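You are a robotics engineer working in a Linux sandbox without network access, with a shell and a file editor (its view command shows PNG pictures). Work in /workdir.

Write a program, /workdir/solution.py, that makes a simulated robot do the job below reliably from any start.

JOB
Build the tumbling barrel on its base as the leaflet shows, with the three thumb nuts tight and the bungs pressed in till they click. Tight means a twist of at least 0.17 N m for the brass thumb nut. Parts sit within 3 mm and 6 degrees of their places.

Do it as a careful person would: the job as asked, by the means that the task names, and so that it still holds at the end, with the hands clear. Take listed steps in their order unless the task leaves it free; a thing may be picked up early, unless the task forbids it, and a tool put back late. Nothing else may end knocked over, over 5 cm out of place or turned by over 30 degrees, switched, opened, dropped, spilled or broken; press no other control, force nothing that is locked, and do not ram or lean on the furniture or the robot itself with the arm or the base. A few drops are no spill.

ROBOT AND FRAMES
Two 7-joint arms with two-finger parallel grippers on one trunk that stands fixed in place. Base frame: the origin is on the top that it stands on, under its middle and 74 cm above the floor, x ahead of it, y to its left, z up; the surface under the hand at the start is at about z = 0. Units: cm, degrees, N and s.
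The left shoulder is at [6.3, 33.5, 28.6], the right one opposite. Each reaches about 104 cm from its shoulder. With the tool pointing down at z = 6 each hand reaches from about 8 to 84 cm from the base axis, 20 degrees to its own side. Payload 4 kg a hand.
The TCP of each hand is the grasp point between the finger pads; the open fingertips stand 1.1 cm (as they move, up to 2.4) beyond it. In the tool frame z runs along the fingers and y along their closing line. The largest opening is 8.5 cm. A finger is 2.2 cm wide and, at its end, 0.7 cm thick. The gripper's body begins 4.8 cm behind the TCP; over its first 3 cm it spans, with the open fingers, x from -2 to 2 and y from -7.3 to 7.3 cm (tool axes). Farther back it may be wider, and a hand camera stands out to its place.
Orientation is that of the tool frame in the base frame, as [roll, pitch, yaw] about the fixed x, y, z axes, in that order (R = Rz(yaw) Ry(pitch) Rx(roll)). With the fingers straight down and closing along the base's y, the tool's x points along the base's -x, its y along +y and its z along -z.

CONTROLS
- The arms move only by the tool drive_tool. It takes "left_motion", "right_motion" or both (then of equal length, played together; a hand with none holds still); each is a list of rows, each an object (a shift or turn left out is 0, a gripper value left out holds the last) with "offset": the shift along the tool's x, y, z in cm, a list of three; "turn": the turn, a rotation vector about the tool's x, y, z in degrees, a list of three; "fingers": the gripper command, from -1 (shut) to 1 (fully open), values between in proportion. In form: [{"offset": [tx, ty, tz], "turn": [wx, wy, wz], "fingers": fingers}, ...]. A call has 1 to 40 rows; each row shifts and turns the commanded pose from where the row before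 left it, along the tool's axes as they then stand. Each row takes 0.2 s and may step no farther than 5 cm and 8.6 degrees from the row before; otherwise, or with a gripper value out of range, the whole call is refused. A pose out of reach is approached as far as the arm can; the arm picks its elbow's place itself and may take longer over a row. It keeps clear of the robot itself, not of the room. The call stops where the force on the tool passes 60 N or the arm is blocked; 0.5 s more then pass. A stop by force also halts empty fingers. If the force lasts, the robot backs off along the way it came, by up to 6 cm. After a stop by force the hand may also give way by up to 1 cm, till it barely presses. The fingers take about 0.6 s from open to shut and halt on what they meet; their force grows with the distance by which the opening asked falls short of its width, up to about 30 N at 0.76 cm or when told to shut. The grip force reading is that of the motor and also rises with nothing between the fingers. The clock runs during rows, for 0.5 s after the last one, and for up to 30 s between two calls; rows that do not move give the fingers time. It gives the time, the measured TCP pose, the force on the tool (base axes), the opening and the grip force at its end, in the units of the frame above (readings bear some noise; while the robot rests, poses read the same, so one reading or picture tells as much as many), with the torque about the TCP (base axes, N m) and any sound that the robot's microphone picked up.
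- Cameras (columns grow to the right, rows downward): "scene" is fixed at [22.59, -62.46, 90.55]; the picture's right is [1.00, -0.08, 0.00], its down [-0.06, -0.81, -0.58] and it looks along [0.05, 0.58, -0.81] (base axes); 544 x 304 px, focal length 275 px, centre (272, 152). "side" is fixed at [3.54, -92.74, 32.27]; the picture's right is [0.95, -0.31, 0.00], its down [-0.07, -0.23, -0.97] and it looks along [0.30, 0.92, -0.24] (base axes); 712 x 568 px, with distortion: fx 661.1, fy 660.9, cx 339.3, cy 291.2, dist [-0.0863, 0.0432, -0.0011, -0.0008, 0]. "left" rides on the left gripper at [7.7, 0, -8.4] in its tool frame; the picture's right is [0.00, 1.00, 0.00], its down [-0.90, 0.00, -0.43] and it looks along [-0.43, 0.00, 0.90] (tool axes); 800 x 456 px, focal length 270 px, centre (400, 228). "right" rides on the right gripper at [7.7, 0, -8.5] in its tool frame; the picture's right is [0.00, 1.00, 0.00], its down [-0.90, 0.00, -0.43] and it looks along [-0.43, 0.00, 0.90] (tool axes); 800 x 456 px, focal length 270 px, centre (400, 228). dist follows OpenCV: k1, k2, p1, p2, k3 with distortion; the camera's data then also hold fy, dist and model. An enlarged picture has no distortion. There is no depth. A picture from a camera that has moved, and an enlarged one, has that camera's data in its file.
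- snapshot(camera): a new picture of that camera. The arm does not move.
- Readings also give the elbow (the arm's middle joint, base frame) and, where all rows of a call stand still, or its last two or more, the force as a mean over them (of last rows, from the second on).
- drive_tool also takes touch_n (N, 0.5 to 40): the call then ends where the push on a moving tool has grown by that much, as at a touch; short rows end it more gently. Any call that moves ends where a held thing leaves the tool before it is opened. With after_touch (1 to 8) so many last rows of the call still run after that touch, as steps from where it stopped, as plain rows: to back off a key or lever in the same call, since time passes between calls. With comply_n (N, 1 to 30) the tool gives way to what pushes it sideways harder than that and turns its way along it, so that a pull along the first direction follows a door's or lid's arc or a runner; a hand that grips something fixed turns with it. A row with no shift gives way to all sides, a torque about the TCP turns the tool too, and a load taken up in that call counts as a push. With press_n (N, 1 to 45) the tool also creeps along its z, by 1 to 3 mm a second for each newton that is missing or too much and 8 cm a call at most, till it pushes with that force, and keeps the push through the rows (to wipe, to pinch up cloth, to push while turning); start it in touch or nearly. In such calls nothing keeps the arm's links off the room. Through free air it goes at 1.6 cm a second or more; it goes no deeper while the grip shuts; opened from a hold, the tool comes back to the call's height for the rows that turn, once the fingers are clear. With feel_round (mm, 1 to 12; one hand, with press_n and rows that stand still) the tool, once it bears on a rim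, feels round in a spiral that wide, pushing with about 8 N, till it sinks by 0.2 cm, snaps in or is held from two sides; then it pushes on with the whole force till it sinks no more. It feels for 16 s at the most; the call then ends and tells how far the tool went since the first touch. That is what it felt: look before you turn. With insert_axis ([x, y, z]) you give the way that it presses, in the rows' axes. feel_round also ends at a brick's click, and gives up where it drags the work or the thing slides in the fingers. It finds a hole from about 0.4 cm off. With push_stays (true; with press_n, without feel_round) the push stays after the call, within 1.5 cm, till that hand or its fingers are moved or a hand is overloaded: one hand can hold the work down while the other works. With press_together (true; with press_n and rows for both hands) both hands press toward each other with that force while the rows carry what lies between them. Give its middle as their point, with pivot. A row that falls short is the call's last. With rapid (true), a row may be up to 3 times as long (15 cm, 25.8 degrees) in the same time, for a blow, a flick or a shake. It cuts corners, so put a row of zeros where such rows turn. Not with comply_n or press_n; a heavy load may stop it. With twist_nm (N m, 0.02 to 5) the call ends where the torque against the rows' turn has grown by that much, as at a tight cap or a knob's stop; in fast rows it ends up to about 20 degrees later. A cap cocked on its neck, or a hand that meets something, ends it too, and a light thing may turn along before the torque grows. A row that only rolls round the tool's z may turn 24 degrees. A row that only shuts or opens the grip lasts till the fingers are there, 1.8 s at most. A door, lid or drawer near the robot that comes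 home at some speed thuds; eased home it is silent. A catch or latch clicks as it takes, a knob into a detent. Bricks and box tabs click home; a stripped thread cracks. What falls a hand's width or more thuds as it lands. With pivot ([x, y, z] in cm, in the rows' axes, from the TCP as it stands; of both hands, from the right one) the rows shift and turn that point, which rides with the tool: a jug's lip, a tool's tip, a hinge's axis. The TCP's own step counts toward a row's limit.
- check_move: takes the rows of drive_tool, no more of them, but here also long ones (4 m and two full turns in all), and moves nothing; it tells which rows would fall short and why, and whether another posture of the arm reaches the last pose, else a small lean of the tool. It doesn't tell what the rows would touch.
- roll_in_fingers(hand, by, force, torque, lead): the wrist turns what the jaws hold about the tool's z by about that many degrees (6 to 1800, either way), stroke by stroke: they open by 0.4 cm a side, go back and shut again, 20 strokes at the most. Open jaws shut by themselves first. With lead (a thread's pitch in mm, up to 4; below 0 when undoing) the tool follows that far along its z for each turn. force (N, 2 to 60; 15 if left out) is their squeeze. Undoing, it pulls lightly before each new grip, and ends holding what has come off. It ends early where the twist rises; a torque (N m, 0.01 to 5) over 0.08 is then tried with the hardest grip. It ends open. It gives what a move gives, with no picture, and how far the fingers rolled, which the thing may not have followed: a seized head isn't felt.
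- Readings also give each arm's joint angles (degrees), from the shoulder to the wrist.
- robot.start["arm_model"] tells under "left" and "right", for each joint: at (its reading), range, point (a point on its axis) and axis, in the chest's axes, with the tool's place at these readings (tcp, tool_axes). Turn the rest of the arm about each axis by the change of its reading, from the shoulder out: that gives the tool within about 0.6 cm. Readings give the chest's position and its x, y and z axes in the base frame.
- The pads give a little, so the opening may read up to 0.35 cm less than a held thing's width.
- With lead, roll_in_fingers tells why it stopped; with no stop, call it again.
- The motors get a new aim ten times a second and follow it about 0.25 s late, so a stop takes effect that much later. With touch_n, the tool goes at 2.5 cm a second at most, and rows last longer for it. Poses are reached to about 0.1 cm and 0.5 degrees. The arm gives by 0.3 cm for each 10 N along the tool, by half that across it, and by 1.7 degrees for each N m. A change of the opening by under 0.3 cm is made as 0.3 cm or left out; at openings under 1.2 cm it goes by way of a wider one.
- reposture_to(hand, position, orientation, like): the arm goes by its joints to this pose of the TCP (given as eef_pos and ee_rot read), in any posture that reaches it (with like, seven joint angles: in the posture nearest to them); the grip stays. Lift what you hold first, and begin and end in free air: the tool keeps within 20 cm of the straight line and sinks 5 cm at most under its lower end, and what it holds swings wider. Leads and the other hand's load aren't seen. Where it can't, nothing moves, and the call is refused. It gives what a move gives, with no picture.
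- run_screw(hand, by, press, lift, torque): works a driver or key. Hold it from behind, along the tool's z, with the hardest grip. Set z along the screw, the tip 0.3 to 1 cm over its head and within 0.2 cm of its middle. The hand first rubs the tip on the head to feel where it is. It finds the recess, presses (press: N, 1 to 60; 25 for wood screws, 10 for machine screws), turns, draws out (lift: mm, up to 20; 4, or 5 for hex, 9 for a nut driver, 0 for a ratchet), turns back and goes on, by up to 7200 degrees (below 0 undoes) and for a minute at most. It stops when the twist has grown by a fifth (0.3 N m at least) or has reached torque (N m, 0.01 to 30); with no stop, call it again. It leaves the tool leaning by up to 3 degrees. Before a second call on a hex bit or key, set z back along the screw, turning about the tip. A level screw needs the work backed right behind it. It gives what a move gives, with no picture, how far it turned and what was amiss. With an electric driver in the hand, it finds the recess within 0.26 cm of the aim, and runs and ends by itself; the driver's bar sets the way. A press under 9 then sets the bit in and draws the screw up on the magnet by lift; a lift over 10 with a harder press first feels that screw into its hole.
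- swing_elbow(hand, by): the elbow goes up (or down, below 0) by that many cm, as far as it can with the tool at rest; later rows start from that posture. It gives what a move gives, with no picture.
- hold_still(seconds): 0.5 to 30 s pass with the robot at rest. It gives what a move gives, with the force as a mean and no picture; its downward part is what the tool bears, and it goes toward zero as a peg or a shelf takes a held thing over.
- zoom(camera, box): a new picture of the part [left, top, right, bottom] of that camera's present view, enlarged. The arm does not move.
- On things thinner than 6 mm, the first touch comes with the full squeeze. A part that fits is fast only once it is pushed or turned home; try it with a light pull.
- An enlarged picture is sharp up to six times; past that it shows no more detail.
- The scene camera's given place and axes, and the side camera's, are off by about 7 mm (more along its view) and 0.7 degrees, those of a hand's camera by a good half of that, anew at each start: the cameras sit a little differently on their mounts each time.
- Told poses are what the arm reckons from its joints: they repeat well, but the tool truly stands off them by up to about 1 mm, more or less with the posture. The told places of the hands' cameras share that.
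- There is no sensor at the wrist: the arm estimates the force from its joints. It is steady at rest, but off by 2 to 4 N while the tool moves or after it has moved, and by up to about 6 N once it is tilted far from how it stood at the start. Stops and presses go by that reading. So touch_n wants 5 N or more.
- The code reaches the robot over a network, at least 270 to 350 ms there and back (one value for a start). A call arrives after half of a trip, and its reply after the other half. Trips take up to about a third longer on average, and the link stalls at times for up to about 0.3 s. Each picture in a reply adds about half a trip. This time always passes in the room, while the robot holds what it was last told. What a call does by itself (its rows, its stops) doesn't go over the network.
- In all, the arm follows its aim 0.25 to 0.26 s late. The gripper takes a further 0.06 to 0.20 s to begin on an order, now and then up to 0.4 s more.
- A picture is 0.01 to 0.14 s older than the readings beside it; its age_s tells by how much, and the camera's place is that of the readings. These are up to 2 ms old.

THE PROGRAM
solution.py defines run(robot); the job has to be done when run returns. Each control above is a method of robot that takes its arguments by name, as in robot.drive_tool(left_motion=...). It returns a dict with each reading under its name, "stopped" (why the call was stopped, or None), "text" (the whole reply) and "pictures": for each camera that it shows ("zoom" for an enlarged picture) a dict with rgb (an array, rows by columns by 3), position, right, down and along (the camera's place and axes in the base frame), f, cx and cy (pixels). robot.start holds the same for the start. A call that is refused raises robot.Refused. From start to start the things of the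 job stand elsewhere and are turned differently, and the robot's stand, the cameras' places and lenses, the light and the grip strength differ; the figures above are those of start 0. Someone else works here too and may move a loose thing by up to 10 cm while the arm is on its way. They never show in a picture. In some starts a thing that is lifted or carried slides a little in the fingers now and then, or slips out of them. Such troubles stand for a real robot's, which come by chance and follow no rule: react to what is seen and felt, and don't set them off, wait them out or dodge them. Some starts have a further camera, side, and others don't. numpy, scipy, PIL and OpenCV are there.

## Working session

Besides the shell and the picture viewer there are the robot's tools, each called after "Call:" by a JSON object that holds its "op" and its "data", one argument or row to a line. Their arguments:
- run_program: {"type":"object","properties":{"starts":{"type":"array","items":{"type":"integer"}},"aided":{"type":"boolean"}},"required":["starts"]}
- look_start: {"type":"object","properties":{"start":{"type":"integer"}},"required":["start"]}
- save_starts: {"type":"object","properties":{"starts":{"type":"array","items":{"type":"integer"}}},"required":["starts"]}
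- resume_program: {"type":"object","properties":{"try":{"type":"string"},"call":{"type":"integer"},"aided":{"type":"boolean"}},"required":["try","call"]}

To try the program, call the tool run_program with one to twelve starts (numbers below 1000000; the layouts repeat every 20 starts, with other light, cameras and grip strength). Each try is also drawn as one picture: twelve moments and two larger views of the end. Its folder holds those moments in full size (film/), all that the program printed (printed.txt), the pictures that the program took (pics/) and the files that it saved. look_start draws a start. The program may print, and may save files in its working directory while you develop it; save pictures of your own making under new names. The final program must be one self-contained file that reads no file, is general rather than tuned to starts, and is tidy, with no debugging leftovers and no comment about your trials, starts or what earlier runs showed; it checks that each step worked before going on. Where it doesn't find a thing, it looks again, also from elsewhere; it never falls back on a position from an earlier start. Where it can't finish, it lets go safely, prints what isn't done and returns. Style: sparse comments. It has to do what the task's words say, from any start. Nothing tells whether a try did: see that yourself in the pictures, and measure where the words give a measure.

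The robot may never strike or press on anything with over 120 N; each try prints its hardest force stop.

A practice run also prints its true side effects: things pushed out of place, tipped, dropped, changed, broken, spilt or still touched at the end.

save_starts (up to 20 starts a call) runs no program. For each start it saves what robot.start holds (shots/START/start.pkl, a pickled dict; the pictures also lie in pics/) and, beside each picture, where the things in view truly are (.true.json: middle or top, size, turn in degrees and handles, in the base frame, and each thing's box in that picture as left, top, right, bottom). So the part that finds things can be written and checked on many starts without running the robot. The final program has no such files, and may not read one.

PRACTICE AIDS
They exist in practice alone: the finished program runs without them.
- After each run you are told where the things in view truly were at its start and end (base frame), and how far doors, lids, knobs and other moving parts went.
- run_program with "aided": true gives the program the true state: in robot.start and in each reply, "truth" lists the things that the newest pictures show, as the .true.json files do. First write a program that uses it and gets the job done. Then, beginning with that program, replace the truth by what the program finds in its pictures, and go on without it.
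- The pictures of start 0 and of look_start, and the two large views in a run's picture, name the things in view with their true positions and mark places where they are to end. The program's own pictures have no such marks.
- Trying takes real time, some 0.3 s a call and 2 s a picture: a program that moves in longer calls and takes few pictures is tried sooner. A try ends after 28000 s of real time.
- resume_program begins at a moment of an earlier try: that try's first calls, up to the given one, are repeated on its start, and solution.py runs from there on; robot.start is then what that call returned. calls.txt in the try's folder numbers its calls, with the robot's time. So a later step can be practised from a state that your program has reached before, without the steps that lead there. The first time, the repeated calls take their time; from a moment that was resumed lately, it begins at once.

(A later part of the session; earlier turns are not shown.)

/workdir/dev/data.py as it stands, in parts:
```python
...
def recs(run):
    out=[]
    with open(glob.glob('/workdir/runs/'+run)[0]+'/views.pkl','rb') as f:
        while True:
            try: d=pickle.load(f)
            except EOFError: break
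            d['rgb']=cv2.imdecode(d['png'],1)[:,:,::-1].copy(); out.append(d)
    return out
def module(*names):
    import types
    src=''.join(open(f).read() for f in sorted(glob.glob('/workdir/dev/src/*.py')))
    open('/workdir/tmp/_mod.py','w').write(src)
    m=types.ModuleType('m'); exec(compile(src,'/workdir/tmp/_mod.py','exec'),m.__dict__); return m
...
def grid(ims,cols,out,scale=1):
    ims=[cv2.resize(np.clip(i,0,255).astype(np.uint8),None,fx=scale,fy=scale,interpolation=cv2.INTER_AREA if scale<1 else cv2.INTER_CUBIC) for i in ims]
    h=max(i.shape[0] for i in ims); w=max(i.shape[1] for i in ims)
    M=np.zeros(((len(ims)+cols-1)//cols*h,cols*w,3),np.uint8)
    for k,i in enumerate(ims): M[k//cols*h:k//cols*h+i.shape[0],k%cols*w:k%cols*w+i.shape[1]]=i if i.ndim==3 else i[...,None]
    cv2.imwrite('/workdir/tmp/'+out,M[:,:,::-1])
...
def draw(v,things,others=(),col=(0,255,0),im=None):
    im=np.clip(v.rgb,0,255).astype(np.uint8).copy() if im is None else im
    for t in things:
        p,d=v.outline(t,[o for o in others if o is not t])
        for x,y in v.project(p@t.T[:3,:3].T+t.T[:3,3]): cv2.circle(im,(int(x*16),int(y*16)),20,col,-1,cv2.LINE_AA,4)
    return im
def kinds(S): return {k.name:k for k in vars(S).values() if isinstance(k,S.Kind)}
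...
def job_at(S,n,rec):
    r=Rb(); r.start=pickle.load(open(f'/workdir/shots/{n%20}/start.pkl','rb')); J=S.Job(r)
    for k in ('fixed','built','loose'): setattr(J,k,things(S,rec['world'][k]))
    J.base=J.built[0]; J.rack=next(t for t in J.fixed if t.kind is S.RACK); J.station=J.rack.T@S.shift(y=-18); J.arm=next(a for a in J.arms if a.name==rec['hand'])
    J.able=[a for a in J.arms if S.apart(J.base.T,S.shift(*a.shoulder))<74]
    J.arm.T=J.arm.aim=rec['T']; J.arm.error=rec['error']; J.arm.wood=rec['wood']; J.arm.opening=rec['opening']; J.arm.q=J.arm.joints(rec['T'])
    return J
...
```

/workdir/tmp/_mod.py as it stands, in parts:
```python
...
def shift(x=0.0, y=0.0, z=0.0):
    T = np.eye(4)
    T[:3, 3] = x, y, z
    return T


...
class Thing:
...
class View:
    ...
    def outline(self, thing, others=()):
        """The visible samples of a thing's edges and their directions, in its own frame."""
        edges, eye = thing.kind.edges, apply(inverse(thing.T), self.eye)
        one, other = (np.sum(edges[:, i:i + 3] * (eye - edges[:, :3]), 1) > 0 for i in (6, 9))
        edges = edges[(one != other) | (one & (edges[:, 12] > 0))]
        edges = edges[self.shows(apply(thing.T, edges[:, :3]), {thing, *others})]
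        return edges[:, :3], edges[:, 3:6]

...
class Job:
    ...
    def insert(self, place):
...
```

Call:
{"op": "run_program", "data": {
  "starts": [58,60,62,63,67,59,64,69],
  "aided": true
}}

```text
start 58: the program ran to its end; ended at 1719 s after 592 calls; force stops 0; side effects: none; picture: runs/027_start58/film.png
truly, at the start (base frame, cm): wooden stave middle [21.5, -7.0, 5.6], turned -90.0 degrees; wooden stave middle [25.5, -7.0, 5.6], turned -90.0 degrees; wooden stave middle [29.5, -7.0, 5.6], turned -90.0 degrees; wooden stave middle [33.5, -7.0, 5.6], turned -90.0 degrees; wooden stave middle [37.5, -7.0, 5.6], turned -90.0 degrees; wooden stave middle [41.5, -7.0, 5.6], turned -90.0 degrees; blue vane middle [21.5, 2.5, 5.5], turned -90.0 degrees; blue vane middle [26.0, 2.5, 5.5], turned -90.0 degrees; blue vane middle [30.5, 2.5, 5.5], turned -90.0 degrees; six-sided axle middle [39.0, 2.5, 7.6], turned -90.0 degrees; spacer tube middle [24.5, 9.4, 5.6], turned -90.0 degrees; spacer tube middle [31.5, 9.4, 5.6], turned -90.0 degrees; spacer tube middle [38.5, 9.4, 5.6], turned -90.0 degrees; green end plate middle [14.6, -51.5, 1.9], turned -176.0 degrees; brass thumb nut middle [12.2, -27.9, 0.8], turned 161.0 degrees; orange bung middle [51.0, -57.4, 1.2], turned -148.0 degrees
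truly, at the end (base frame, cm): wooden stave middle [34.2, -29.9, 5.8], turned -150.0 degrees; wooden stave middle [28.6, -29.8, 5.8], turned 150.0 degrees; wooden stave middle [25.9, -25.0, 5.8], turned 90.0 degrees; wooden stave middle [28.8, -20.1, 5.8], turned 30.0 degrees; wooden stave middle [34.4, -20.2, 5.8], turned -31.0 degrees; wooden stave middle [37.1, -25.0, 5.8], turned -90.0 degrees; blue vane middle [31.5, -28.2, 5.7], turned 89.0 degrees; blue vane middle [28.7, -23.4, 5.7], turned -30.0 degrees; blue vane middle [34.3, -23.4, 5.7], turned 30.0 degrees; six-sided axle middle [31.5, -25.0, 7.8], turned -120.0 degrees; spacer tube middle [38.9, -29.3, 5.8], turned -180.0 degrees; spacer tube middle [24.1, -29.3, 5.8], turned -121.0 degrees; spacer tube middle [31.5, -16.5, 5.8], turned -45.0 degrees; green end plate middle [31.5, -25.0, 11.9], turned -90.0 degrees; brass thumb nut middle [24.1, -29.2, 12.4], turned -23.0 degrees; orange bung middle [31.5, -21.4, 12.1], turned -122.0 degrees
The barrel is built.

start 60: the program ran to its end; ended at 761 s after 370 calls; force stops 0; side effects: none; picture: runs/027_start60/film.png
truly, at the start (base frame, cm): wooden stave middle [21.5, 18.0, 5.6], turned -90.0 degrees; wooden stave middle [25.5, 18.0, 5.6], turned -90.0 degrees; wooden stave middle [29.5, 18.0, 5.6], turned -90.0 degrees; wooden stave middle [33.5, 18.0, 5.6], turned -90.0 degrees; wooden stave middle [37.5, 18.0, 5.6], turned -90.0 degrees; wooden stave middle [41.5, 18.0, 5.6], turned -90.0 degrees; blue vane middle [21.5, 27.5, 5.5], turned -90.0 degrees; blue vane middle [26.0, 27.5, 5.5], turned -90.0 degrees; blue vane middle [30.5, 27.5, 5.5], turned -90.0 degrees; six-sided axle middle [39.0, 27.5,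 7.6], turned -90.0 degrees; spacer tube middle [24.5, 34.4, 5.6], turned -90.0 degrees; spacer tube middle [31.5, 34.4, 5.6], turned -90.0 degrees; spacer tube middle [38.5, 34.4, 5.6], turned -90.0 degrees; green end plate middle [23.4, -25.3, 1.9], turned -86.0 degrees; brass thumb nut middle [54.3, -25.1, 0.8], turned 86.0 degrees; orange bung middle [43.5, -43.7, 1.2], turned 137.0 degrees
truly, at the end (base frame, cm): wooden stave middle [34.4, -4.8, 5.8], turned -150.0 degrees; wooden stave middle [28.7, -4.8, 5.8], turned 150.0 degrees; wooden stave middle [25.9, 0.0, 5.8], turned 90.0 degrees; wooden stave middle [28.7, 4.9, 5.8], turned 30.0 degrees; wooden stave middle [34.3, 4.8, 5.8], turned -30.0 degrees; wooden stave middle [37.1, 0.0, 5.8], turned -90.0 degrees; blue vane middle [31.5, -3.2, 5.7], turned -90.0 degrees; blue vane middle [34.3, 1.6, 5.7], turned 30.0 degrees; blue vane middle [28.7, 1.6, 5.7], turned -30.0 degrees; six-sided axle middle [31.5, 0.0, 7.8], turned 180.0 degrees; spacer tube middle [34.0, 11.0, 1.4], turned 118.0 degrees; spacer tube middle [31.5, 34.4, 5.6], turned -90.0 degrees; spacer tube middle [38.5, 34.4, 5.6], turned -90.0 degrees; green end plate middle [23.4, -25.3, 1.9], turned -86.0 degrees; brass thumb nut middle [54.3, -25.1, 0.8], turned 86.0 degrees; orange bung middle [43.5, -43.7, 1.2], turned 137.0 degrees
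tube: it does not sit in its place
tube: the arm was held up
tube: the arm was held up
tube: the arm was held up
tube: the arm was held up
tube: the arm was held up
tube: the arm was held up
tube: the arm was held up
tube: the arm was held up
tube: the arm was held up
tube: the arm was held up
tube: the arm was held up
tube: the arm was held up
tube: the arm was held up
tube: the arm was held up
tube: the arm was held up
tube: the arm was held up
tube: the arm was held up
tube: the arm was held up
tube: the arm was held up
tube: the arm was held up
tube: the arm was held up
Stopped: a tube could not be mounted. Not mounted: tube, tube, tube, plate, nut, nut, nut, bung, bung, bung.

start 62: the program ran to its end; ended at 1730 s after 607 calls; force stops 0; side effects: none; picture: runs/027_start62/film.png
truly, at the start (base frame, cm): wooden stave middle [21.5, -47.0, 5.6], turned -90.0 degrees; wooden stave middle [25.5, -47.0, 5.6], turned -90.0 degrees; wooden stave middle [29.5, -47.0, 5.6], turned -90.0 degrees; wooden stave middle [33.5, -47.0, 5.6], turned -90.0 degrees; wooden stave middle [37.5, -47.0, 5.6], turned -90.0 degrees; wooden stave middle [41.5, -47.0, 5.6], turned -90.0 degrees; blue vane middle [21.5, -37.5, 5.5], turned -90.0 degrees; blue vane middle [26.0, -37.5, 5.5], turned -90.0 degrees; blue vane middle [30.5, -37.5, 5.5], turned -90.0 degrees; six-sided axle middle [39.0, -37.5, 7.6], turned -90.0 degrees; spacer tube middle [24.5, -30.6, 5.6], turned -90.0 degrees; spacer tube middle [31.5, -30.6, 5.6], turned -90.0 degrees; spacer tube middle [38.5, -30.6, 5.6], turned -90.0 degrees; green end plate middle [10.8, -92.5, 1.9], turned -129.0 degrees; brass thumb nut middle [29.5, -89.3, 0.8], turned -61.0 degrees; orange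 bung middle [45.8, -92.9, 1.2], turned -83.0 degrees
truly, at the end (base frame, cm): wooden stave middle [37.0, -65.1, 5.8], turned -90.0 degrees; wooden stave middle [34.3, -69.8, 5.8], turned -150.0 degrees; wooden stave middle [28.6, -69.9, 5.8], turned 149.0 degrees; wooden stave middle [25.8, -65.1, 5.8], turned 89.0 degrees; wooden stave middle [28.6, -60.2, 5.8], turned 30.0 degrees; wooden stave middle [34.2, -60.2, 5.8], turned -30.0 degrees; blue vane middle [34.2, -63.5, 5.7], turned 30.0 degrees; blue vane middle [28.6, -63.4, 5.7], turned 150.0 degrees; blue vane middle [31.4, -68.3, 5.7], turned -90.0 degrees; six-sided axle middle [31.4, -65.0, 7.8], turned 120.0 degrees; spacer tube middle [31.5, -56.5, 5.8], turned 179.0 degrees; spacer tube middle [38.8, -69.4, 5.8], turned -120.0 degrees; spacer tube middle [24.1, -69.2, 5.8], turned 179.0 degrees; green end plate middle [31.5, -65.1, 11.9], turned -91.0 degrees; brass thumb nut middle [31.5, -56.6, 12.4], turned 7.0 degrees; orange bung middle [28.3, -66.8, 12.2], turned -143.0 degrees
bung: the grip failed
bung: the grip failed
bung: the grip failed
The barrel is built.

start 63: the program ran to its end; ended at 1546 s after 500 calls; force stops 0; side effects: none; picture: runs/027_start63/film.png
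truly, at the start (base frame, cm): wooden stave middle [21.5, 8.0, 5.6], turned -90.0 degrees; wooden stave middle [25.5, 8.0, 5.6], turned -90.0 degrees; wooden stave middle [29.5, 8.0, 5.6], turned -90.0 degrees; wooden stave middle [33.5, 8.0, 5.6], turned -90.0 degrees; wooden stave middle [37.5, 8.0, 5.6], turned -90.0 degrees; wooden stave middle [41.5, 8.0, 5.6], turned -90.0 degrees; blue vane middle [21.5, 17.5, 5.5], turned -90.0 degrees; blue vane middle [26.0, 17.5, 5.5], turned -90.0 degrees; blue vane middle [30.5, 17.5, 5.5], turned -90.0 degrees; six-sided axle middle [39.0, 17.5, 7.6], turned -90.0 degrees; spacer tube middle [24.5, 24.4, 5.6], turned -90.0 degrees; spacer tube middle [31.5, 24.4, 5.6], turned -90.0 degrees; spacer tube middle [38.5, 24.4, 5.6], turned -90.0 degrees; green end plate middle [22.9, -33.0, 1.9], turned -98.0 degrees; brass thumb nut middle [39.6, -32.8, 0.9], turned -135.0 degrees; orange bung middle [44.7, -13.0, 1.2], turned -123.0 degrees
truly, at the end (base frame, cm): wooden stave middle [34.1, -14.8, 5.8], turned -149.0 degrees; wooden stave middle [28.4, -14.9, 5.8], turned 151.0 degrees; wooden stave middle [25.6, -10.1, 5.8], turned 91.0 degrees; wooden stave middle [28.3, -5.2, 5.8], turned 31.0 degrees; wooden stave middle [33.9, -5.2, 5.8], turned -29.0 degrees; wooden stave middle [36.8, -9.9, 5.8], turned -89.0 degrees; blue vane middle [31.2, -13.3, 5.7], turned -89.0 degrees; blue vane middle [28.4, -8.5, 5.7], turned -29.0 degrees; six-sided axle middle [31.2, -10.1, 7.8], turned -180.0 degrees; spacer tube middle [31.1, -1.6, 5.8], turned -149.0 degrees; spacer tube middle [38.6, -14.2, 5.8], turned -29.0 degrees; spacer tube middle [23.9, -14.4, 5.8], turned 135.0 degrees; green end plate middle [31.2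, -10.1, 11.9], turned -89.0 degrees; brass thumb nut middle [23.9, -14.4, 12.4], turned -104.0 degrees; orange bung middle [44.7, -13.1, 1.2], turned -123.0 degrees; brass thumb nut middle [31.1, -1.5, 12.4], turned 67.0 degrees
bung: there is no room to put it down
bung: there is no room to put it down
bung: there is no room to put it down
bung: there is no room to put it down
bung: there is no room to put it down
bung: there is no room to put it down
bung: there is no room to put it down
bung: there is no room to put it down
bung: there is no room to put it down
bung: there is no room to put it down
bung: there is no room to put it down
bung: there is no room to put it down
bung: there is no room to put it down
bung: there is no room to put it down
bung: there is no room to put it down
bung: there is no room to put it down
bung: there is no room to put it down
bung: there is no room to put it down
bung: there is no room to put it down
bung: there is no room to put it down
bung: there is no room to put it down
bung: there is no room to put it down
bung: there is no room to put it down
bung: there is no room to put it down
Stopped: a bung could not be mounted. Not mounted: bung.

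start 67: the program ran to its end; ended at 1640 s after 547 calls; force stops 0; side effects: none; picture: runs/027_start67/film.png
truly, at the start (base frame, cm): wooden stave middle [26.5, -2.0, 5.6], turned -90.0 degrees; wooden stave middle [30.5, -2.0, 5.6], turned -90.0 degrees; wooden stave middle [34.5, -2.0, 5.6], turned -90.0 degrees; wooden stave middle [38.5, -2.0, 5.6], turned -90.0 degrees; wooden stave middle [42.5, -2.0, 5.6], turned -90.0 degrees; wooden stave middle [46.5, -2.0, 5.6], turned -90.0 degrees; blue vane middle [26.5, 7.5, 5.5], turned -90.0 degrees; blue vane middle [31.0, 7.5, 5.5], turned -90.0 degrees; blue vane middle [35.5, 7.5, 5.5], turned -90.0 degrees; six-sided axle middle [44.0, 7.5, 7.6], turned -90.0 degrees; spacer tube middle [29.5, 14.4, 5.6], turned -90.0 degrees; spacer tube middle [36.5, 14.4, 5.6], turned -90.0 degrees; spacer tube middle [43.5, 14.4, 5.6], turned -90.0 degrees; green end plate middle [25.6, -44.6, 1.9], turned -10.0 degrees; brass thumb nut middle [53.2, -53.4, 0.8], turned -54.0 degrees; orange bung middle [49.3, -31.0, 1.4], turned 0.0 degrees
truly, at the end (base frame, cm): wooden stave middle [39.2, -25.0, 5.8], turned -151.0 degrees; wooden stave middle [33.6, -24.9, 5.8], turned 149.0 degrees; wooden stave middle [30.9, -20.0, 5.8], turned 90.0 degrees; wooden stave middle [33.7, -15.3, 5.8], turned 29.0 degrees; wooden stave middle [39.3, -15.2, 5.8], turned -31.0 degrees; wooden stave middle [42.1, -20.1, 5.8], turned -91.0 degrees; blue vane middle [36.5, -23.3, 5.7], turned -91.0 degrees; blue vane middle [33.7, -18.5, 5.7], turned -30.0 degrees; blue vane middle [39.3, -18.5, 5.7], turned 29.0 degrees; six-sided axle middle [36.5, -20.1, 7.8], turned -60.0 degrees; spacer tube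 middle [43.8, -24.4, 5.8], turned 180.0 degrees; spacer tube middle [29.1, -24.2, 5.8], turned -121.0 degrees; spacer tube middle [36.6, -11.6, 5.8], turned -45.0 degrees; green end plate middle [36.5, -20.0, 11.9], turned 29.0 degrees; brass thumb nut middle [29.1, -24.3, 12.4], turned 39.0 degrees; orange bung middle [36.5, -16.4, 12.1], turned 169.0 degrees
The barrel is built.

start 59: the program ran to its end; ended at 1763 s after 607 calls; force stops 0; side effects: none; picture: runs/027_start59/film.png
truly, at the start (base frame, cm): wooden stave middle [26.5, 8.0, 5.6], turned -90.0 degrees; wooden stave middle [30.5, 8.0, 5.6], turned -90.0 degrees; wooden stave middle [34.5, 8.0, 5.6], turned -90.0 degrees; wooden stave middle [38.5, 8.0, 5.6], turned -90.0 degrees; wooden stave middle [42.5, 8.0, 5.6], turned -90.0 degrees; wooden stave middle [46.5, 8.0, 5.6], turned -90.0 degrees; blue vane middle [26.5, 17.5, 5.5], turned -90.0 degrees; blue vane middle [31.0, 17.5, 5.5], turned -90.0 degrees; blue vane middle [35.5, 17.5, 5.5], turned -90.0 degrees; six-sided axle middle [44.0, 17.5, 7.6], turned -90.0 degrees; spacer tube middle [29.5, 24.4, 5.6], turned -90.0 degrees; spacer tube middle [36.5, 24.4, 5.6], turned -90.0 degrees; spacer tube middle [43.5, 24.4, 5.6], turned -90.0 degrees; green end plate middle [23.6, -34.9, 1.9], turned 166.0 degrees; brass thumb nut middle [29.3, -54.6, 0.8], turned 31.0 degrees; orange bung middle [63.9, -41.6, 1.2], turned 124.0 degrees
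truly, at the end (base frame, cm): wooden stave middle [39.4, -14.8, 5.8], turned -150.0 degrees; wooden stave middle [33.6, -14.8, 5.8], turned 150.0 degrees; wooden stave middle [30.9, -10.0, 5.8], turned 90.0 degrees; wooden stave middle [33.7, -5.1, 5.8], turned 30.0 degrees; wooden stave middle [39.2, -5.1, 5.8], turned -30.0 degrees; wooden stave middle [42.1, -9.9, 5.8], turned -89.0 degrees; blue vane middle [36.5, -13.2, 5.7], turned 90.0 degrees; blue vane middle [33.7, -8.4, 5.7], turned -30.0 degrees; blue vane middle [39.3, -8.4, 5.7], turned 30.0 degrees; six-sided axle middle [36.5, -10.0, 7.8], turned -120.0 degrees; spacer tube middle [43.8, -14.3, 5.8], turned -30.0 degrees; spacer tube middle [29.1, -14.3, 5.8], turned 135.0 degrees; spacer tube middle [36.5, -1.5, 5.8], turned -164.0 degrees; green end plate middle [36.5, -10.0, 11.9], turned 150.0 degrees; brass thumb nut middle [43.8, -14.2, 12.4], turned -167.0 degrees; orange bung middle [36.6, -6.4, 12.2], turned -73.0 degrees
vane: it does not go in
vane: it does not go in
The barrel is built.

start 64: the program ran to its end; ended at 1581 s after 526 calls; force stops 0; side effects: none; picture: runs/027_start64/film.png
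truly, at the start (base frame, cm): wooden stave middle [21.5, -7.0, 5.6], turned -90.0 degrees; wooden stave middle [25.5, -7.0, 5.6], turned -90.0 degrees; wooden stave middle [29.5, -7.0, 5.6], turned -90.0 degrees; wooden stave middle [33.5, -7.0, 5.6], turned -90.0 degrees; wooden stave middle [37.5, -7.0, 5.6], turned -90.0 degrees; wooden stave middle [41.5, -7.0, 5.6], turned -90.0 degrees; blue vane middle [21.5, 2.5, 5.5], turned -90.0 degrees; blue vane middle [26.0, 2.5, 5.5], turned -90.0 degrees; blue vane middle [30.5, 2.5, 5.5], turned -90.0 degrees; six-sided axle middle [39.0, 2.5, 7.6], turned -90.0 degrees; spacer tube middle [24.5, 9.4, 5.6], turned -90.0 degrees; spacer tube middle [31.5, 9.4, 5.6], turned -90.0 degrees; spacer tube middle [38.5, 9.4, 5.6], turned -90.0 degrees; green end plate middle [16.9, -52.2, 1.9], turned 20.0 degrees; brass thumb nut middle [32.9, -58.7, 0.8], turned 126.0 degrees; orange bung middle [60.2, -65.8, 1.2], turned 62.0 degrees
truly, at the end (base frame, cm): wooden stave middle [34.0, -29.8, 5.8], turned -151.0 degrees; wooden stave middle [28.4, -29.7, 5.8], turned 149.0 degrees; wooden stave middle [25.8, -24.9, 5.8], turned 89.0 degrees; wooden stave middle [28.7, -20.1, 5.8], turned 29.0 degrees; wooden stave middle [34.3, -20.2, 5.8], turned -31.0 degrees; wooden stave middle [37.0, -25.0, 5.8], turned -91.0 degrees; blue vane middle [31.3, -28.2, 5.7], turned 89.0 degrees; blue vane middle [28.6, -23.3, 5.7], turned -31.0 degrees; blue vane middle [34.2, -23.4, 5.7], turned 29.0 degrees; six-sided axle middle [31.4, -25.0, 7.8], turned -121.0 degrees; spacer tube middle [38.7, -29.3, 5.8], turned 179.0 degrees; spacer tube middle [23.9, -29.1, 5.8], turned -121.0 degrees; spacer tube middle [31.5, -16.4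, 5.8], turned -46.0 degrees; green end plate middle [31.3, -24.8, 11.9], turned 149.0 degrees; brass thumb nut middle [38.7, -29.3, 12.4], turned -50.0 degrees; orange bung middle [31.4, -21.2, 12.1], turned -150.0 degrees
The barrel is built.

start 69: the program ran to its end; ended at 1625 s after 517 calls; force stops 0; side effects: none; picture: runs/027_start69/film.png
truly, at the start (base frame, cm): wooden stave middle [21.5, -7.0, 5.6], turned -90.0 degrees; wooden stave middle [25.5, -7.0, 5.6], turned -90.0 degrees; wooden stave middle [29.5, -7.0, 5.6], turned -90.0 degrees; wooden stave middle [33.5, -7.0, 5.6], turned -90.0 degrees; wooden stave middle [37.5, -7.0, 5.6], turned -90.0 degrees; wooden stave middle [41.5, -7.0, 5.6], turned -90.0 degrees; blue vane middle [21.5, 2.5, 5.5], turned -90.0 degrees; blue vane middle [26.0, 2.5, 5.5], turned -90.0 degrees; blue vane middle [30.5, 2.5, 5.5], turned -90.0 degrees; six-sided axle middle [39.0, 2.5, 7.6], turned -90.0 degrees; spacer tube middle [24.5, 9.4, 5.6], turned -90.0 degrees; spacer tube middle [31.5, 9.4, 5.6], turned -90.0 degrees; spacer tube middle [38.5, 9.4, 5.6], turned -90.0 degrees; green end plate middle [15.6, -52.0, 1.9], turned 63.0 degrees; brass thumb nut middle [35.6, -47.7, 0.8], turned 175.0 degrees; orange bung middle [58.1, -60.5, 1.2], turned 1.0 degrees
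truly, at the end (base frame, cm): wooden stave middle [33.7, -30.0, 5.8], turned -153.0 degrees; wooden stave middle [28.1, -29.7, 5.8], turned 147.0 degrees; wooden stave middle [25.6, -24.8, 5.8], turned 87.0 degrees; wooden stave middle [28.6, -20.0, 5.8], turned 27.0 degrees; wooden stave middle [34.2, -20.3, 5.8], turned -33.0 degrees; wooden stave middle [36.7, -25.4, 5.8], turned -93.0 degrees; blue vane middle [31.0, -28.2, 5.7], turned 87.0 degrees; blue vane middle [28.4, -23.2, 5.7], turned -33.0 degrees; blue vane middle [34.0, -23.6, 5.7], turned 27.0 degrees; six-sided axle middle [31.1, -25.0, 7.8], turned -123.0 degrees; spacer tube middle [38.3, -29.6, 5.8], turned 177.0 degrees; spacer tube middle [23.6, -28.9, 5.8], turned -123.0 degrees; spacer tube middle [31.5, -16.5, 5.8], turned -48.0 degrees; green end plate middle [31.1, -25.0, 11.9], turned 147.0 degrees; brass thumb nut middle [38.3, -29.6, 12.4], turned -41.0 degrees; orange bung middle [31.3, -21.4, 12.1], turned 93.0 degrees
The barrel is built.
```

```bash
cd /workdir; grep -n "=====\|!!!" runs/027_start60/log.txt | sed -n 1,22p | cut -c1-100; awk '/===== mount tube/{f=1} f' runs/027_start60/log.txt | cut -c1-260 | sed -n 1,85p
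```

```text
30:===== mount axle [0.  0.  0.8] yaw 0.0 lean 0.0 cpu 8
66:===== mount vane [2.81 1.62 0.8 ] yaw 30.0 lean 0.0 cpu 12
100:===== mount vane [-2.81  1.62  0.8 ] yaw 150.0 lean 0.0 cpu 16
136:===== mount vane [-0.   -3.24  0.8 ] yaw -90.0 lean 0.0 cpu 19
172:===== mount stave [5.6 0.  0.8] yaw -90.0 lean 0.0 cpu 22
206:===== mount stave [2.8  4.85 0.8 ] yaw -30.0 lean 0.0 cpu 25
240:===== mount stave [-2.8   4.85  0.8 ] yaw 30.0 lean 0.0 cpu 28
274:===== mount stave [-5.6  0.   0.8] yaw 90.0 lean 0.0 cpu 31
309:===== mount stave [-2.8  -4.85  0.8 ] yaw 150.0 lean 0.0 cpu 35
343:===== mount stave [ 2.8  -4.85  0.8 ] yaw -150.0 lean 0.0 cpu 38
378:===== mount tube [0.  8.5 0.8] yaw 90.0 lean 0.0 cpu 41
501:!!! check Setback it does not sit in its place
502:!!! insert Setback it does not sit in its place
555:!!! put_down Setback the arm was held up
556:!!! restage Setback the arm was held up
559:!!! insert Setback the arm was held up
562:!!! insert Setback the arm was held up
565:!!! insert Setback the arm was held up
568:!!! put_down Setback the arm was held up
571:!!! put_down Setback the arm was held up
574:!!! put_down Setback the arm was held up
577:!!! put_down Setback the arm was held up
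===== mount tube [0.  8.5 0.8] yaw 90.0 lean 0.0 cpu 41
> take tube [24.51 34.4   0.59] yaw -0.0 lean 0.1 left [0.25 0.   7.73] yaw -0.0 lean 170.0  cpu 42
  #242 476 l drive 22  [25.   34.53 15.48] [-179.8    9.6    0. ] F [ 2.2 -0.8 -0.4] op 2.92 q [ 31   6  38 136  -3  49  10]  
  #243 477 l drive 1  [24.79 34.36 15.49] [179.9  10.2  -0.1] F [ 1.1  0.2 -0.5] op 2.88 q [ 31   6  38 136  -4  49  10]  
    fit [244] take tube 0.93 [24.55 34.39  0.59] yaw -0.0 lean 0.1 moved [ 0.05 -0.01  0.  ] ERR [ 0.06 -0.01 -0.01] tilt 0
  #245 482 l drive 16 {'touch_n': 10} [24.71 34.42  8.33] [179.9  10.3  -0.1] F [ 0.6 -0.4  0. ] op 2.88 q [ 22  20  32 142 -18  32  26]  
    fit [246] take tube 0.79 [24.49 34.4   0.59] yaw 0.0 lean 0.1 moved [-0.07  0.   -0.  ] ERR [-0.02 -0.01 -0.01] tilt 0
  #247 484 l drive 1  [24.71 34.41  8.32] [-179.7   10.1    0. ] F [ 0.  -0.1 -0.1] op 1.4 q [ 22  20  32 142 -17  31  25]  
  #248 486 l drive 4  [24.74 34.44 10.86] [-179.6   10.1    0. ] F [ 0.3 -1.1 -1.4] op 1.4 q [ 26  15  36 140 -11  38  19]  
> insert [0.  8.5 0.8] yaw 90.0 lean 0.0 cpu 43
  #249 490 l drive 16  [31.52  8.19 23.14] [179.9   9.6 -90.1] F [ 1.3  0.1 -0.7] op 1.4 q [ 59  16  12 103   3  68  42]  
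    best [250] watch tube 0.79 [0.79 0.57 0.81] [31.51  8.37 15.43] yaw -90.0 lean 0.9 moved [-0.02 -0.06 -0.01] ERR [ 0.04  0.04 -0.07] tilt 1
    best [250] watch base 0.75 [0.75 0.75] [31.53  0.02 -0.  ] yaw 0.0 lean 0.0 moved [ 0.01 -0.   -0.  ] 
    fit [250] watch rod 0.59 [31.52  8.52 -0.  ] yaw -90.0 lean 0.0 moved [-0.  0. -0.] 
  watch off [-0.01 -0.15 14.63] rot [-0.85  0.28  0.01]
  #251 493 l drive 6 {'touch_n': 10} [31.49  8.3  20.69] [-180.    10.6  -90. ] F [ 1.5 -0.1  0.1] op 1.4 q [ 59  19  12 105   4  64  41]  
    best [252] watch tube 0.76 [0.76 0.59 0.78] [31.51  8.56 12.97] yaw -89.9 lean 0.1 moved [-0.02 -0.08 -0.01] ERR [ 0.02  0.05 -0.03] tilt 0
    best [252] watch base 0.66 [0.66 0.66] [31.52  0.3  -0.  ] yaw 0.0 lean 0.0 moved [-0.01  0.28 -0.  ] 
    fit [252] watch rod 0.40 [31.43  9.    0.  ] yaw -90.0 lean 0.0 moved [-0.09  0.2   0.  ] 
  watch off [-0.   -0.24 12.17] rot [0.1  0.1  0.05]
  #253 495 l drive 27 {'touch_n': 10} [31.5   8.55 20.16] [-180.    10.6  -90. ] F [ 1.4 -0.9  0.2] op 1.4 q [ 59  19  12 106   4  63  41] ['stopped in row 5 (left hand): the force on the tool changed by as much as was asked; the commanded pose now li'] stoppe
> settle [0.  8.5 0.8] yaw -90.0 lean 0.0 cpu 44
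    best [254] watch tube 0.79 [0.79 0.57 0.8 ] [31.51  8.85 12.44] yaw -90.0 lean 0.2 moved [-0.01 -0.07 -0.  ] ERR [ 0.01  0.03 -0.06] tilt 1
    best [254] watch base 0.83 [0.83 0.81] [31.5  0.3 -0. ] yaw -0.0 lean 0.0 moved [-0.02  0.   -0.  ] 
    fit [254] watch rod 0.39 [31.4   9.02  0.  ] yaw -90.0 lean 0.0 moved [-0.1   0.22  0.  ] 
  watch off [ 0.    0.04 11.64] rot [0.17 0.08 0.05]
    best [255] watch tube 0.77 [0.77 0.56 0.8 ] [31.51  8.83 12.43] yaw -90.0 lean 0.2 moved [-0.01 -0.08 -0.01] ERR [ 0.02  0.02 -0.07] tilt 1
    best [255] watch base 0.83 [0.83 0.82] [31.73  0.42 -0.  ] yaw -0.0 lean 0.0 moved [ 0.22  0.11 -0.  ] 
    fit [255] watch rod 0.45 [31.62  9.05  0.  ] yaw -90.0 lean 0.0 moved [-0.1   0.13  0.  ] 
  watch off [-0.22 -0.09 11.63] rot [0.12 0.08 0.05]
  #256 498 l drive 3 {'touch_n': 10} [31.66  8.63 20.74] [-180.    10.6  -90. ] F [ 0.8 -0.1 -1.1] op 1.4 q [ 58  18  12 105   4  64  41]  
    best [257] watch tube 0.78 [0.78 0.59 0.82] [31.69  8.9  12.99] yaw -89.9 lean 0.2 moved [-0.01 -0.08 -0.01] ERR [-0.   -0.01 -0.01] tilt 1
    best [257] watch base 0.92 [0.92 0.79] [31.75  0.42  0.  ] yaw -0.0 lean 0.0 moved [ 0.02 -0.    0.  ] 
    fit [257] watch rod 0.46 [31.55  8.65 -0.  ] yaw -90.0 lean 0.0 moved [-0.2  -0.27 -0.  ] 
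  watch off [-0.05 -0.01 12.19] rot [0.15 0.06 0.08]
  #258 501 l drive 27 {'touch_n': 10} [31.73  8.66 20.16] [-179.8   10.7  -90.2] F [-0.3 -0.7  0.2] op 1.4 q [ 58  19  12 106   4  63  41] ['stopped in row 5 (left hand): the force on the tool changed by as much as was asked; the commanded pose now li'] stoppe
> settle [0.  8.5 0.8] yaw -90.0 lean 0.0 cpu 45
    best [259] watch tube 0.76 [0.76 0.56 0.78] [31.78  8.93 12.42] yaw -90.2 lean 0.1 moved [-0.02 -0.07 -0.  ] ERR [-0.02  0.02 -0.08] tilt 1
    best [259] watch base 0.90 [0.9  0.94] [31.72  0.41 -0.  ] yaw -0.0 lean 0.0 moved [-0.03 -0.01 -0.  ] 
    fit [259] watch rod 0.43 [31.6   9.07  0.  ] yaw -90.0 lean 0.0 moved [-0.13  0.16  0.  ] 
  watch off [ 0.06  0.02 11.62] rot [ 0.14  0.01 -0.19]
    best [260] watch tube 0.77 [0.77 0.55 0.79] [31.78  8.92 12.43] yaw -90.2 lean 0.2 moved [-0.02 -0.08 -0.  ] ERR [-0.02  0.01 -0.07] tilt 1
    best [260] watch base 0.88 [0.88 0.76] [31.72  0.41 -0.  ] yaw -0.0 lean 0.0 moved [-0. -0. -0.] 
    fit [260] watch rod 0.48 [31.44  9.02  0.  ] yaw -90.0 lean 0.0 moved [-0.29  0.12  0.  ] 
  watch off [ 0.06  0.02 11.63] rot [ 0.16 -0.01 -0.17]
  #261 504 l drive 3 {'touch_n': 10} [31.73  8.7  20.72] [-179.9   10.2  -90.2] F [ 1.  -0.7 -1. ] op 1.4 q [ 58  18  12 106   4  64  42]  
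    best [262] watch tube 0.78 [0.78 0.58 0.8 ] [31.74  8.91 13.  ] yaw -90.2 lean 0.4 moved [-0.02 -0.08 -0.  ] ERR [0.05 0.04 0.  ] tilt 0
    best [262] watch base 0.85 [0.85 0.81] [31.73  0.4  -0.  ] yaw -0.1 lean 0.0 moved [ 0.01 -0.01 -0.  ] 
    fit [262] watch rod 0.47 [31.54  8.6  -0.  ] yaw -90.1 lean 0.0 moved [-0.2  -0.29 -0.  ] 
  watch off [ 0.    0.01 12.2 ] rot [-0.38  0.05 -0.15]
  #263 507 l drive 27 {'touch_n': 10} [31.64  8.49 20.14] [-179.8   10.7  -89.7] F [0.4 0.5 0.1] op 1.4 q [ 58  19  11 106   4  63  40] ['stopped in row 5 (left hand): the force on the tool changed by as much as was asked; the commanded pose now li'] stopped i
> settle [0.  8.5 0.8] yaw -90.0 lean 0.0 cpu 46
    best [264] watch tube 0.77 [0.77 0.57 0.8 ] [31.67  8.75 12.42] yaw -89.7 lean 0.2 moved [-0.02 -0.07 -0.  ] ERR [-0.03  0.04 -0.08] tilt 1
    best [264] watch base 0.90 [0.9  0.96] [31.49  0.28 -0.  ] yaw -0.1 lean 0.0 moved [-0.24 -0.12 -0.  ] 
    fit [264] watch rod 0.47 [31.62  9.04  0.  ] yaw -90.1 lean 0.0 moved [0.11 0.26 0.  ] 
  watch off [ 0.17 -0.03 11.62] rot [0.19 0.02 0.38]
    best [265] watch tube 0.82 [0.82 0.62 0.83] [31.67  8.75 12.42] yaw -89.7 lean 0.2 moved [-0.01 -0.07 -0.  ] ERR [-0.03  0.03 -0.08] tilt 1
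    best [265] watch base 0.88 [0.88 0.97] [31.72  0.41  0.  ] yaw -0.1 lean 0.0 moved [0.23 0.12 0.  ] 
    fit [265] watch rod 0.54 [32.04  9.    0.  ] yaw -90.1 lean 0.0 moved [0.31 0.1  0.  ] 
  watch off [-0.36 -0.25 11.62] rot [0.2  0.01 0.36]
  #266 510 l drive 3 {'touch_n': 10} [32.01  8.75 20.75] [-179.7   10.6  -90.2] F [-0.2  0.2 -0.5] op 1.4 q [ 58  18  11 105   4  64  41]  
    best [267] watch tube 0.77 [0.77 0.5  0.79] [32.07  9.04 13.  ] yaw -90.3 lean 0.2 moved [-0.02 -0.06 -0.01] ERR [0.06 0.03 0.  ] tilt 0
    best [267] watch base 0.73 [0.73 0.79] [31.89  0.5   0.  ] yaw -0.1 lean 0.0 moved [0.17 0.09 0.  ] 
    fit [267] watch rod 0.49 [32.12  9.04  0.  ] yaw -90.1 lean 0.0 moved [0.21 0.04 0.  ] 
  watch off [-0.14 -0.06 12.2 ] rot [ 0.11 -0.15 -0.19]
  #268 515 l drive 27 {'touch_n': 10} [32.2   8.94 14.98] [-179.9   10.2  -90.2] F [0.9 0.8 0.9] op 1.4 q [ 56  23  10 111   4  54  42] ['stopped in row 15 (left hand): the force on the tool changed by as much as was asked; the commanded pose now l'] stopped i
> settle [0.  8.5 0.8] yaw -90.0 lean 0.0 cpu 48
    best [269] watch tube 0.75 [0.75 0.58 0.78] [32.25  9.21  7.25] yaw -90.3 lean 0.1 moved [-0.01 -0.01 -0.01] ERR [ 0.05  0.11 -0.05] tilt 0
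    best [269] watch base 0.91 [0.91 0.96] [31.85  0.53  0.  ] yaw -0.0 lean 0.0 moved [-0.04  0.04  0.  ] 
    fit [269] watch rod 0.00 [31.85  9.03  0.  ] yaw -90.0 lean 0.0 moved [0. 0. 0.] 
  watch off [0.09 0.08 6.45] rot [-0.04 -0.04 -0.23]
  #270 520 l drive 17 {'press_n': 12} [32.22  8.92 14.96] [180.   10.1 -90.3] F [-0.9  2.9 11.8] op 1.4 q [ 56  24  10 110   4  54  42]  
    best [271] watch tube 0.78 [0.78 0.57 0.84] [32.26  9.2   7.24] yaw -90.3 lean 0.0 moved [-0.01  0.01 -0.02] ERR [ 0.06  0.1  -0.06] tilt 0
    best [271] watch base 0.93 [0.93 0.95] [31.85  0.54  0.  ] yaw 0.0 lean 0.0 moved [-0.  0.  0.] 
    fit [271] watch rod 0.57 [31.85  8.95 -0.  ] yaw -90.0 lean 0.0 moved [ 0.01 -0.08 -0.  ] 
  watch off [0.41 0.25 6.44] rot [-0.02 -0.01 -0.3 ]
  #272 525 l drive 17 {'press_n': 12} [32.22  8.91 14.95] [180.   10.1 -90.3] F [-0.8  2.2 12.3] op 1.4 q [ 56  23  10 110   4  54  42]  
    best [273] watch tube 0.81 [0.81 0.54 0.85] [32.26  9.18  7.23] yaw -90.3 lean 0.1 moved [-0.    0.01 -0.02] ERR [ 0.06  0.08 -0.07] tilt 0
    best [273] watch base 0.92 [0.92 0.86] [31.84  0.54  0.  ] yaw 0.0 lean 0.0 moved [-0.01  0.    0.  ] 
    fit [273] watch rod 0.00 [31.84  9.04  0.  ] yaw -90.0 lean 0.0 moved [0. 0. 0.] 
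  watch off [0.42 0.22 6.43] rot [-0.03 -0.06 -0.33]
  #274 530 l drive 17 {'press_n': 12} [32.23  8.9  14.95] [180.   10.1 -90.3] F [-2.2  2.  12.2] op 1.4 q [ 55  24   9 110   4  54  41]  
    best [275] watch tube 0.81 [0.81 0.56 0.84] [32.27  9.14  7.22] yaw -90.3 lean 0.1 moved [-0.01 -0.02 -0.02] ERR [-0.04  0.05 -0.08] tilt 0
    best [275] watch base 0.96 [0.96 0.94] [31.84  0.53 -0.  ] yaw 0.0 lean 0.0 moved [ 0. -0. -0.] 
    fit [275] watch rod 0.57 [31.88  8.9  -0.  ] yaw -90.0 lean 0.0 moved [ 0.04 -0.14 -0.  ] 
```

```bash
cd /workdir && cat > dev/g1.py <<'E'
import sys; sys.path.insert(0,'/workdir/dev')
from data import *
S=module(); n=60; R={d['call']:d for d in recs('027_start60')}; ims=[]
for c in (250,252):
    d=R[c]; J=job_at(S,n,d); v=S.View(J.arm,d); held=S.Thing(S.TUBE,v.tool@d['load'][1]); base=S.Thing(S.BASE,S.shift(31.5,0)); rod=S.Thing(S.ROD,S.shift(31.5,8.5))
    im=draw(v,[base,held],J.built[1:]+[held]+J.fixed); im=draw(v,[rod],J.built[1:]+[held],(255,0,0),im); ims+=[v.rgb,im]
grid(ims,2,'a.png')
for n in (60,58,59):
    out=[]
    for d in recs(f'027_start{n}'):
        if d['tag'] in('watch','check') and len(d['world']['built'])<13:
            J=job_at(S,n,d); v=S.View(J.arm,d); o=J.things+([S.Thing(kinds(S)[d['load'][0]],v.tool@d['load'][1])] if d['load'] else [])
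            out.append((len(J.built),len(v.outline(J.base,[t for t in o if t is not J.base])[0])))
    print(n,{k:[b for a,b in out if a==k][:8] for k in range(1,13)})
E
python3 dev/g1.py
```

```text
60 {1: [223, 196, 189, 182, 233], 2: [254, 225, 212, 164, 230], 3: [186, 136, 118, 97, 130], 4: [195, 189, 186, 170, 186], 5: [180, 122, 117, 104, 126], 6: [157, 86, 76, 55, 102], 7: [152, 81, 80, 71, 95], 8: [121, 88, 81, 74, 104], 9: [106, 81, 78, 71, 91], 10: [95, 54, 57, 53, 71], 11: [39, 18, 18, 18, 18, 18, 18, 19], 12: []}
58 {1: [209, 174, 161, 139, 200], 2: [249, 172, 162, 126, 171], 3: [183, 136, 120, 96, 132], 4: [200, 159, 150, 120, 158], 5: [179, 114, 107, 93, 126], 6: [162, 115, 121, 107, 129], 7: [160, 98, 75, 67, 106], 8: [122, 81, 95, 83, 98], 9: [104, 81, 88, 73, 92], 10: [94, 47, 54, 49, 68], 11: [75, 65, 30, 64], 12: [44, 20, 0, 20]}
59 {1: [228, 193, 188, 185, 234], 2: [252, 172, 154, 149, 150, 159, 124, 165], 3: [182, 138, 126, 98, 138], 4: [205, 170, 164, 151, 151, 165, 152, 154], 5: [197, 139, 125, 105, 143], 6: [161, 98, 79, 51, 102], 7: [159, 98, 75, 66, 105], 8: [121, 80, 88, 82, 105], 9: [109, 80, 84, 77, 92], 10: [96, 55, 52, 41, 69], 11: [50, 34, 16, 26], 12: [76, 66, 32, 65]}
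```

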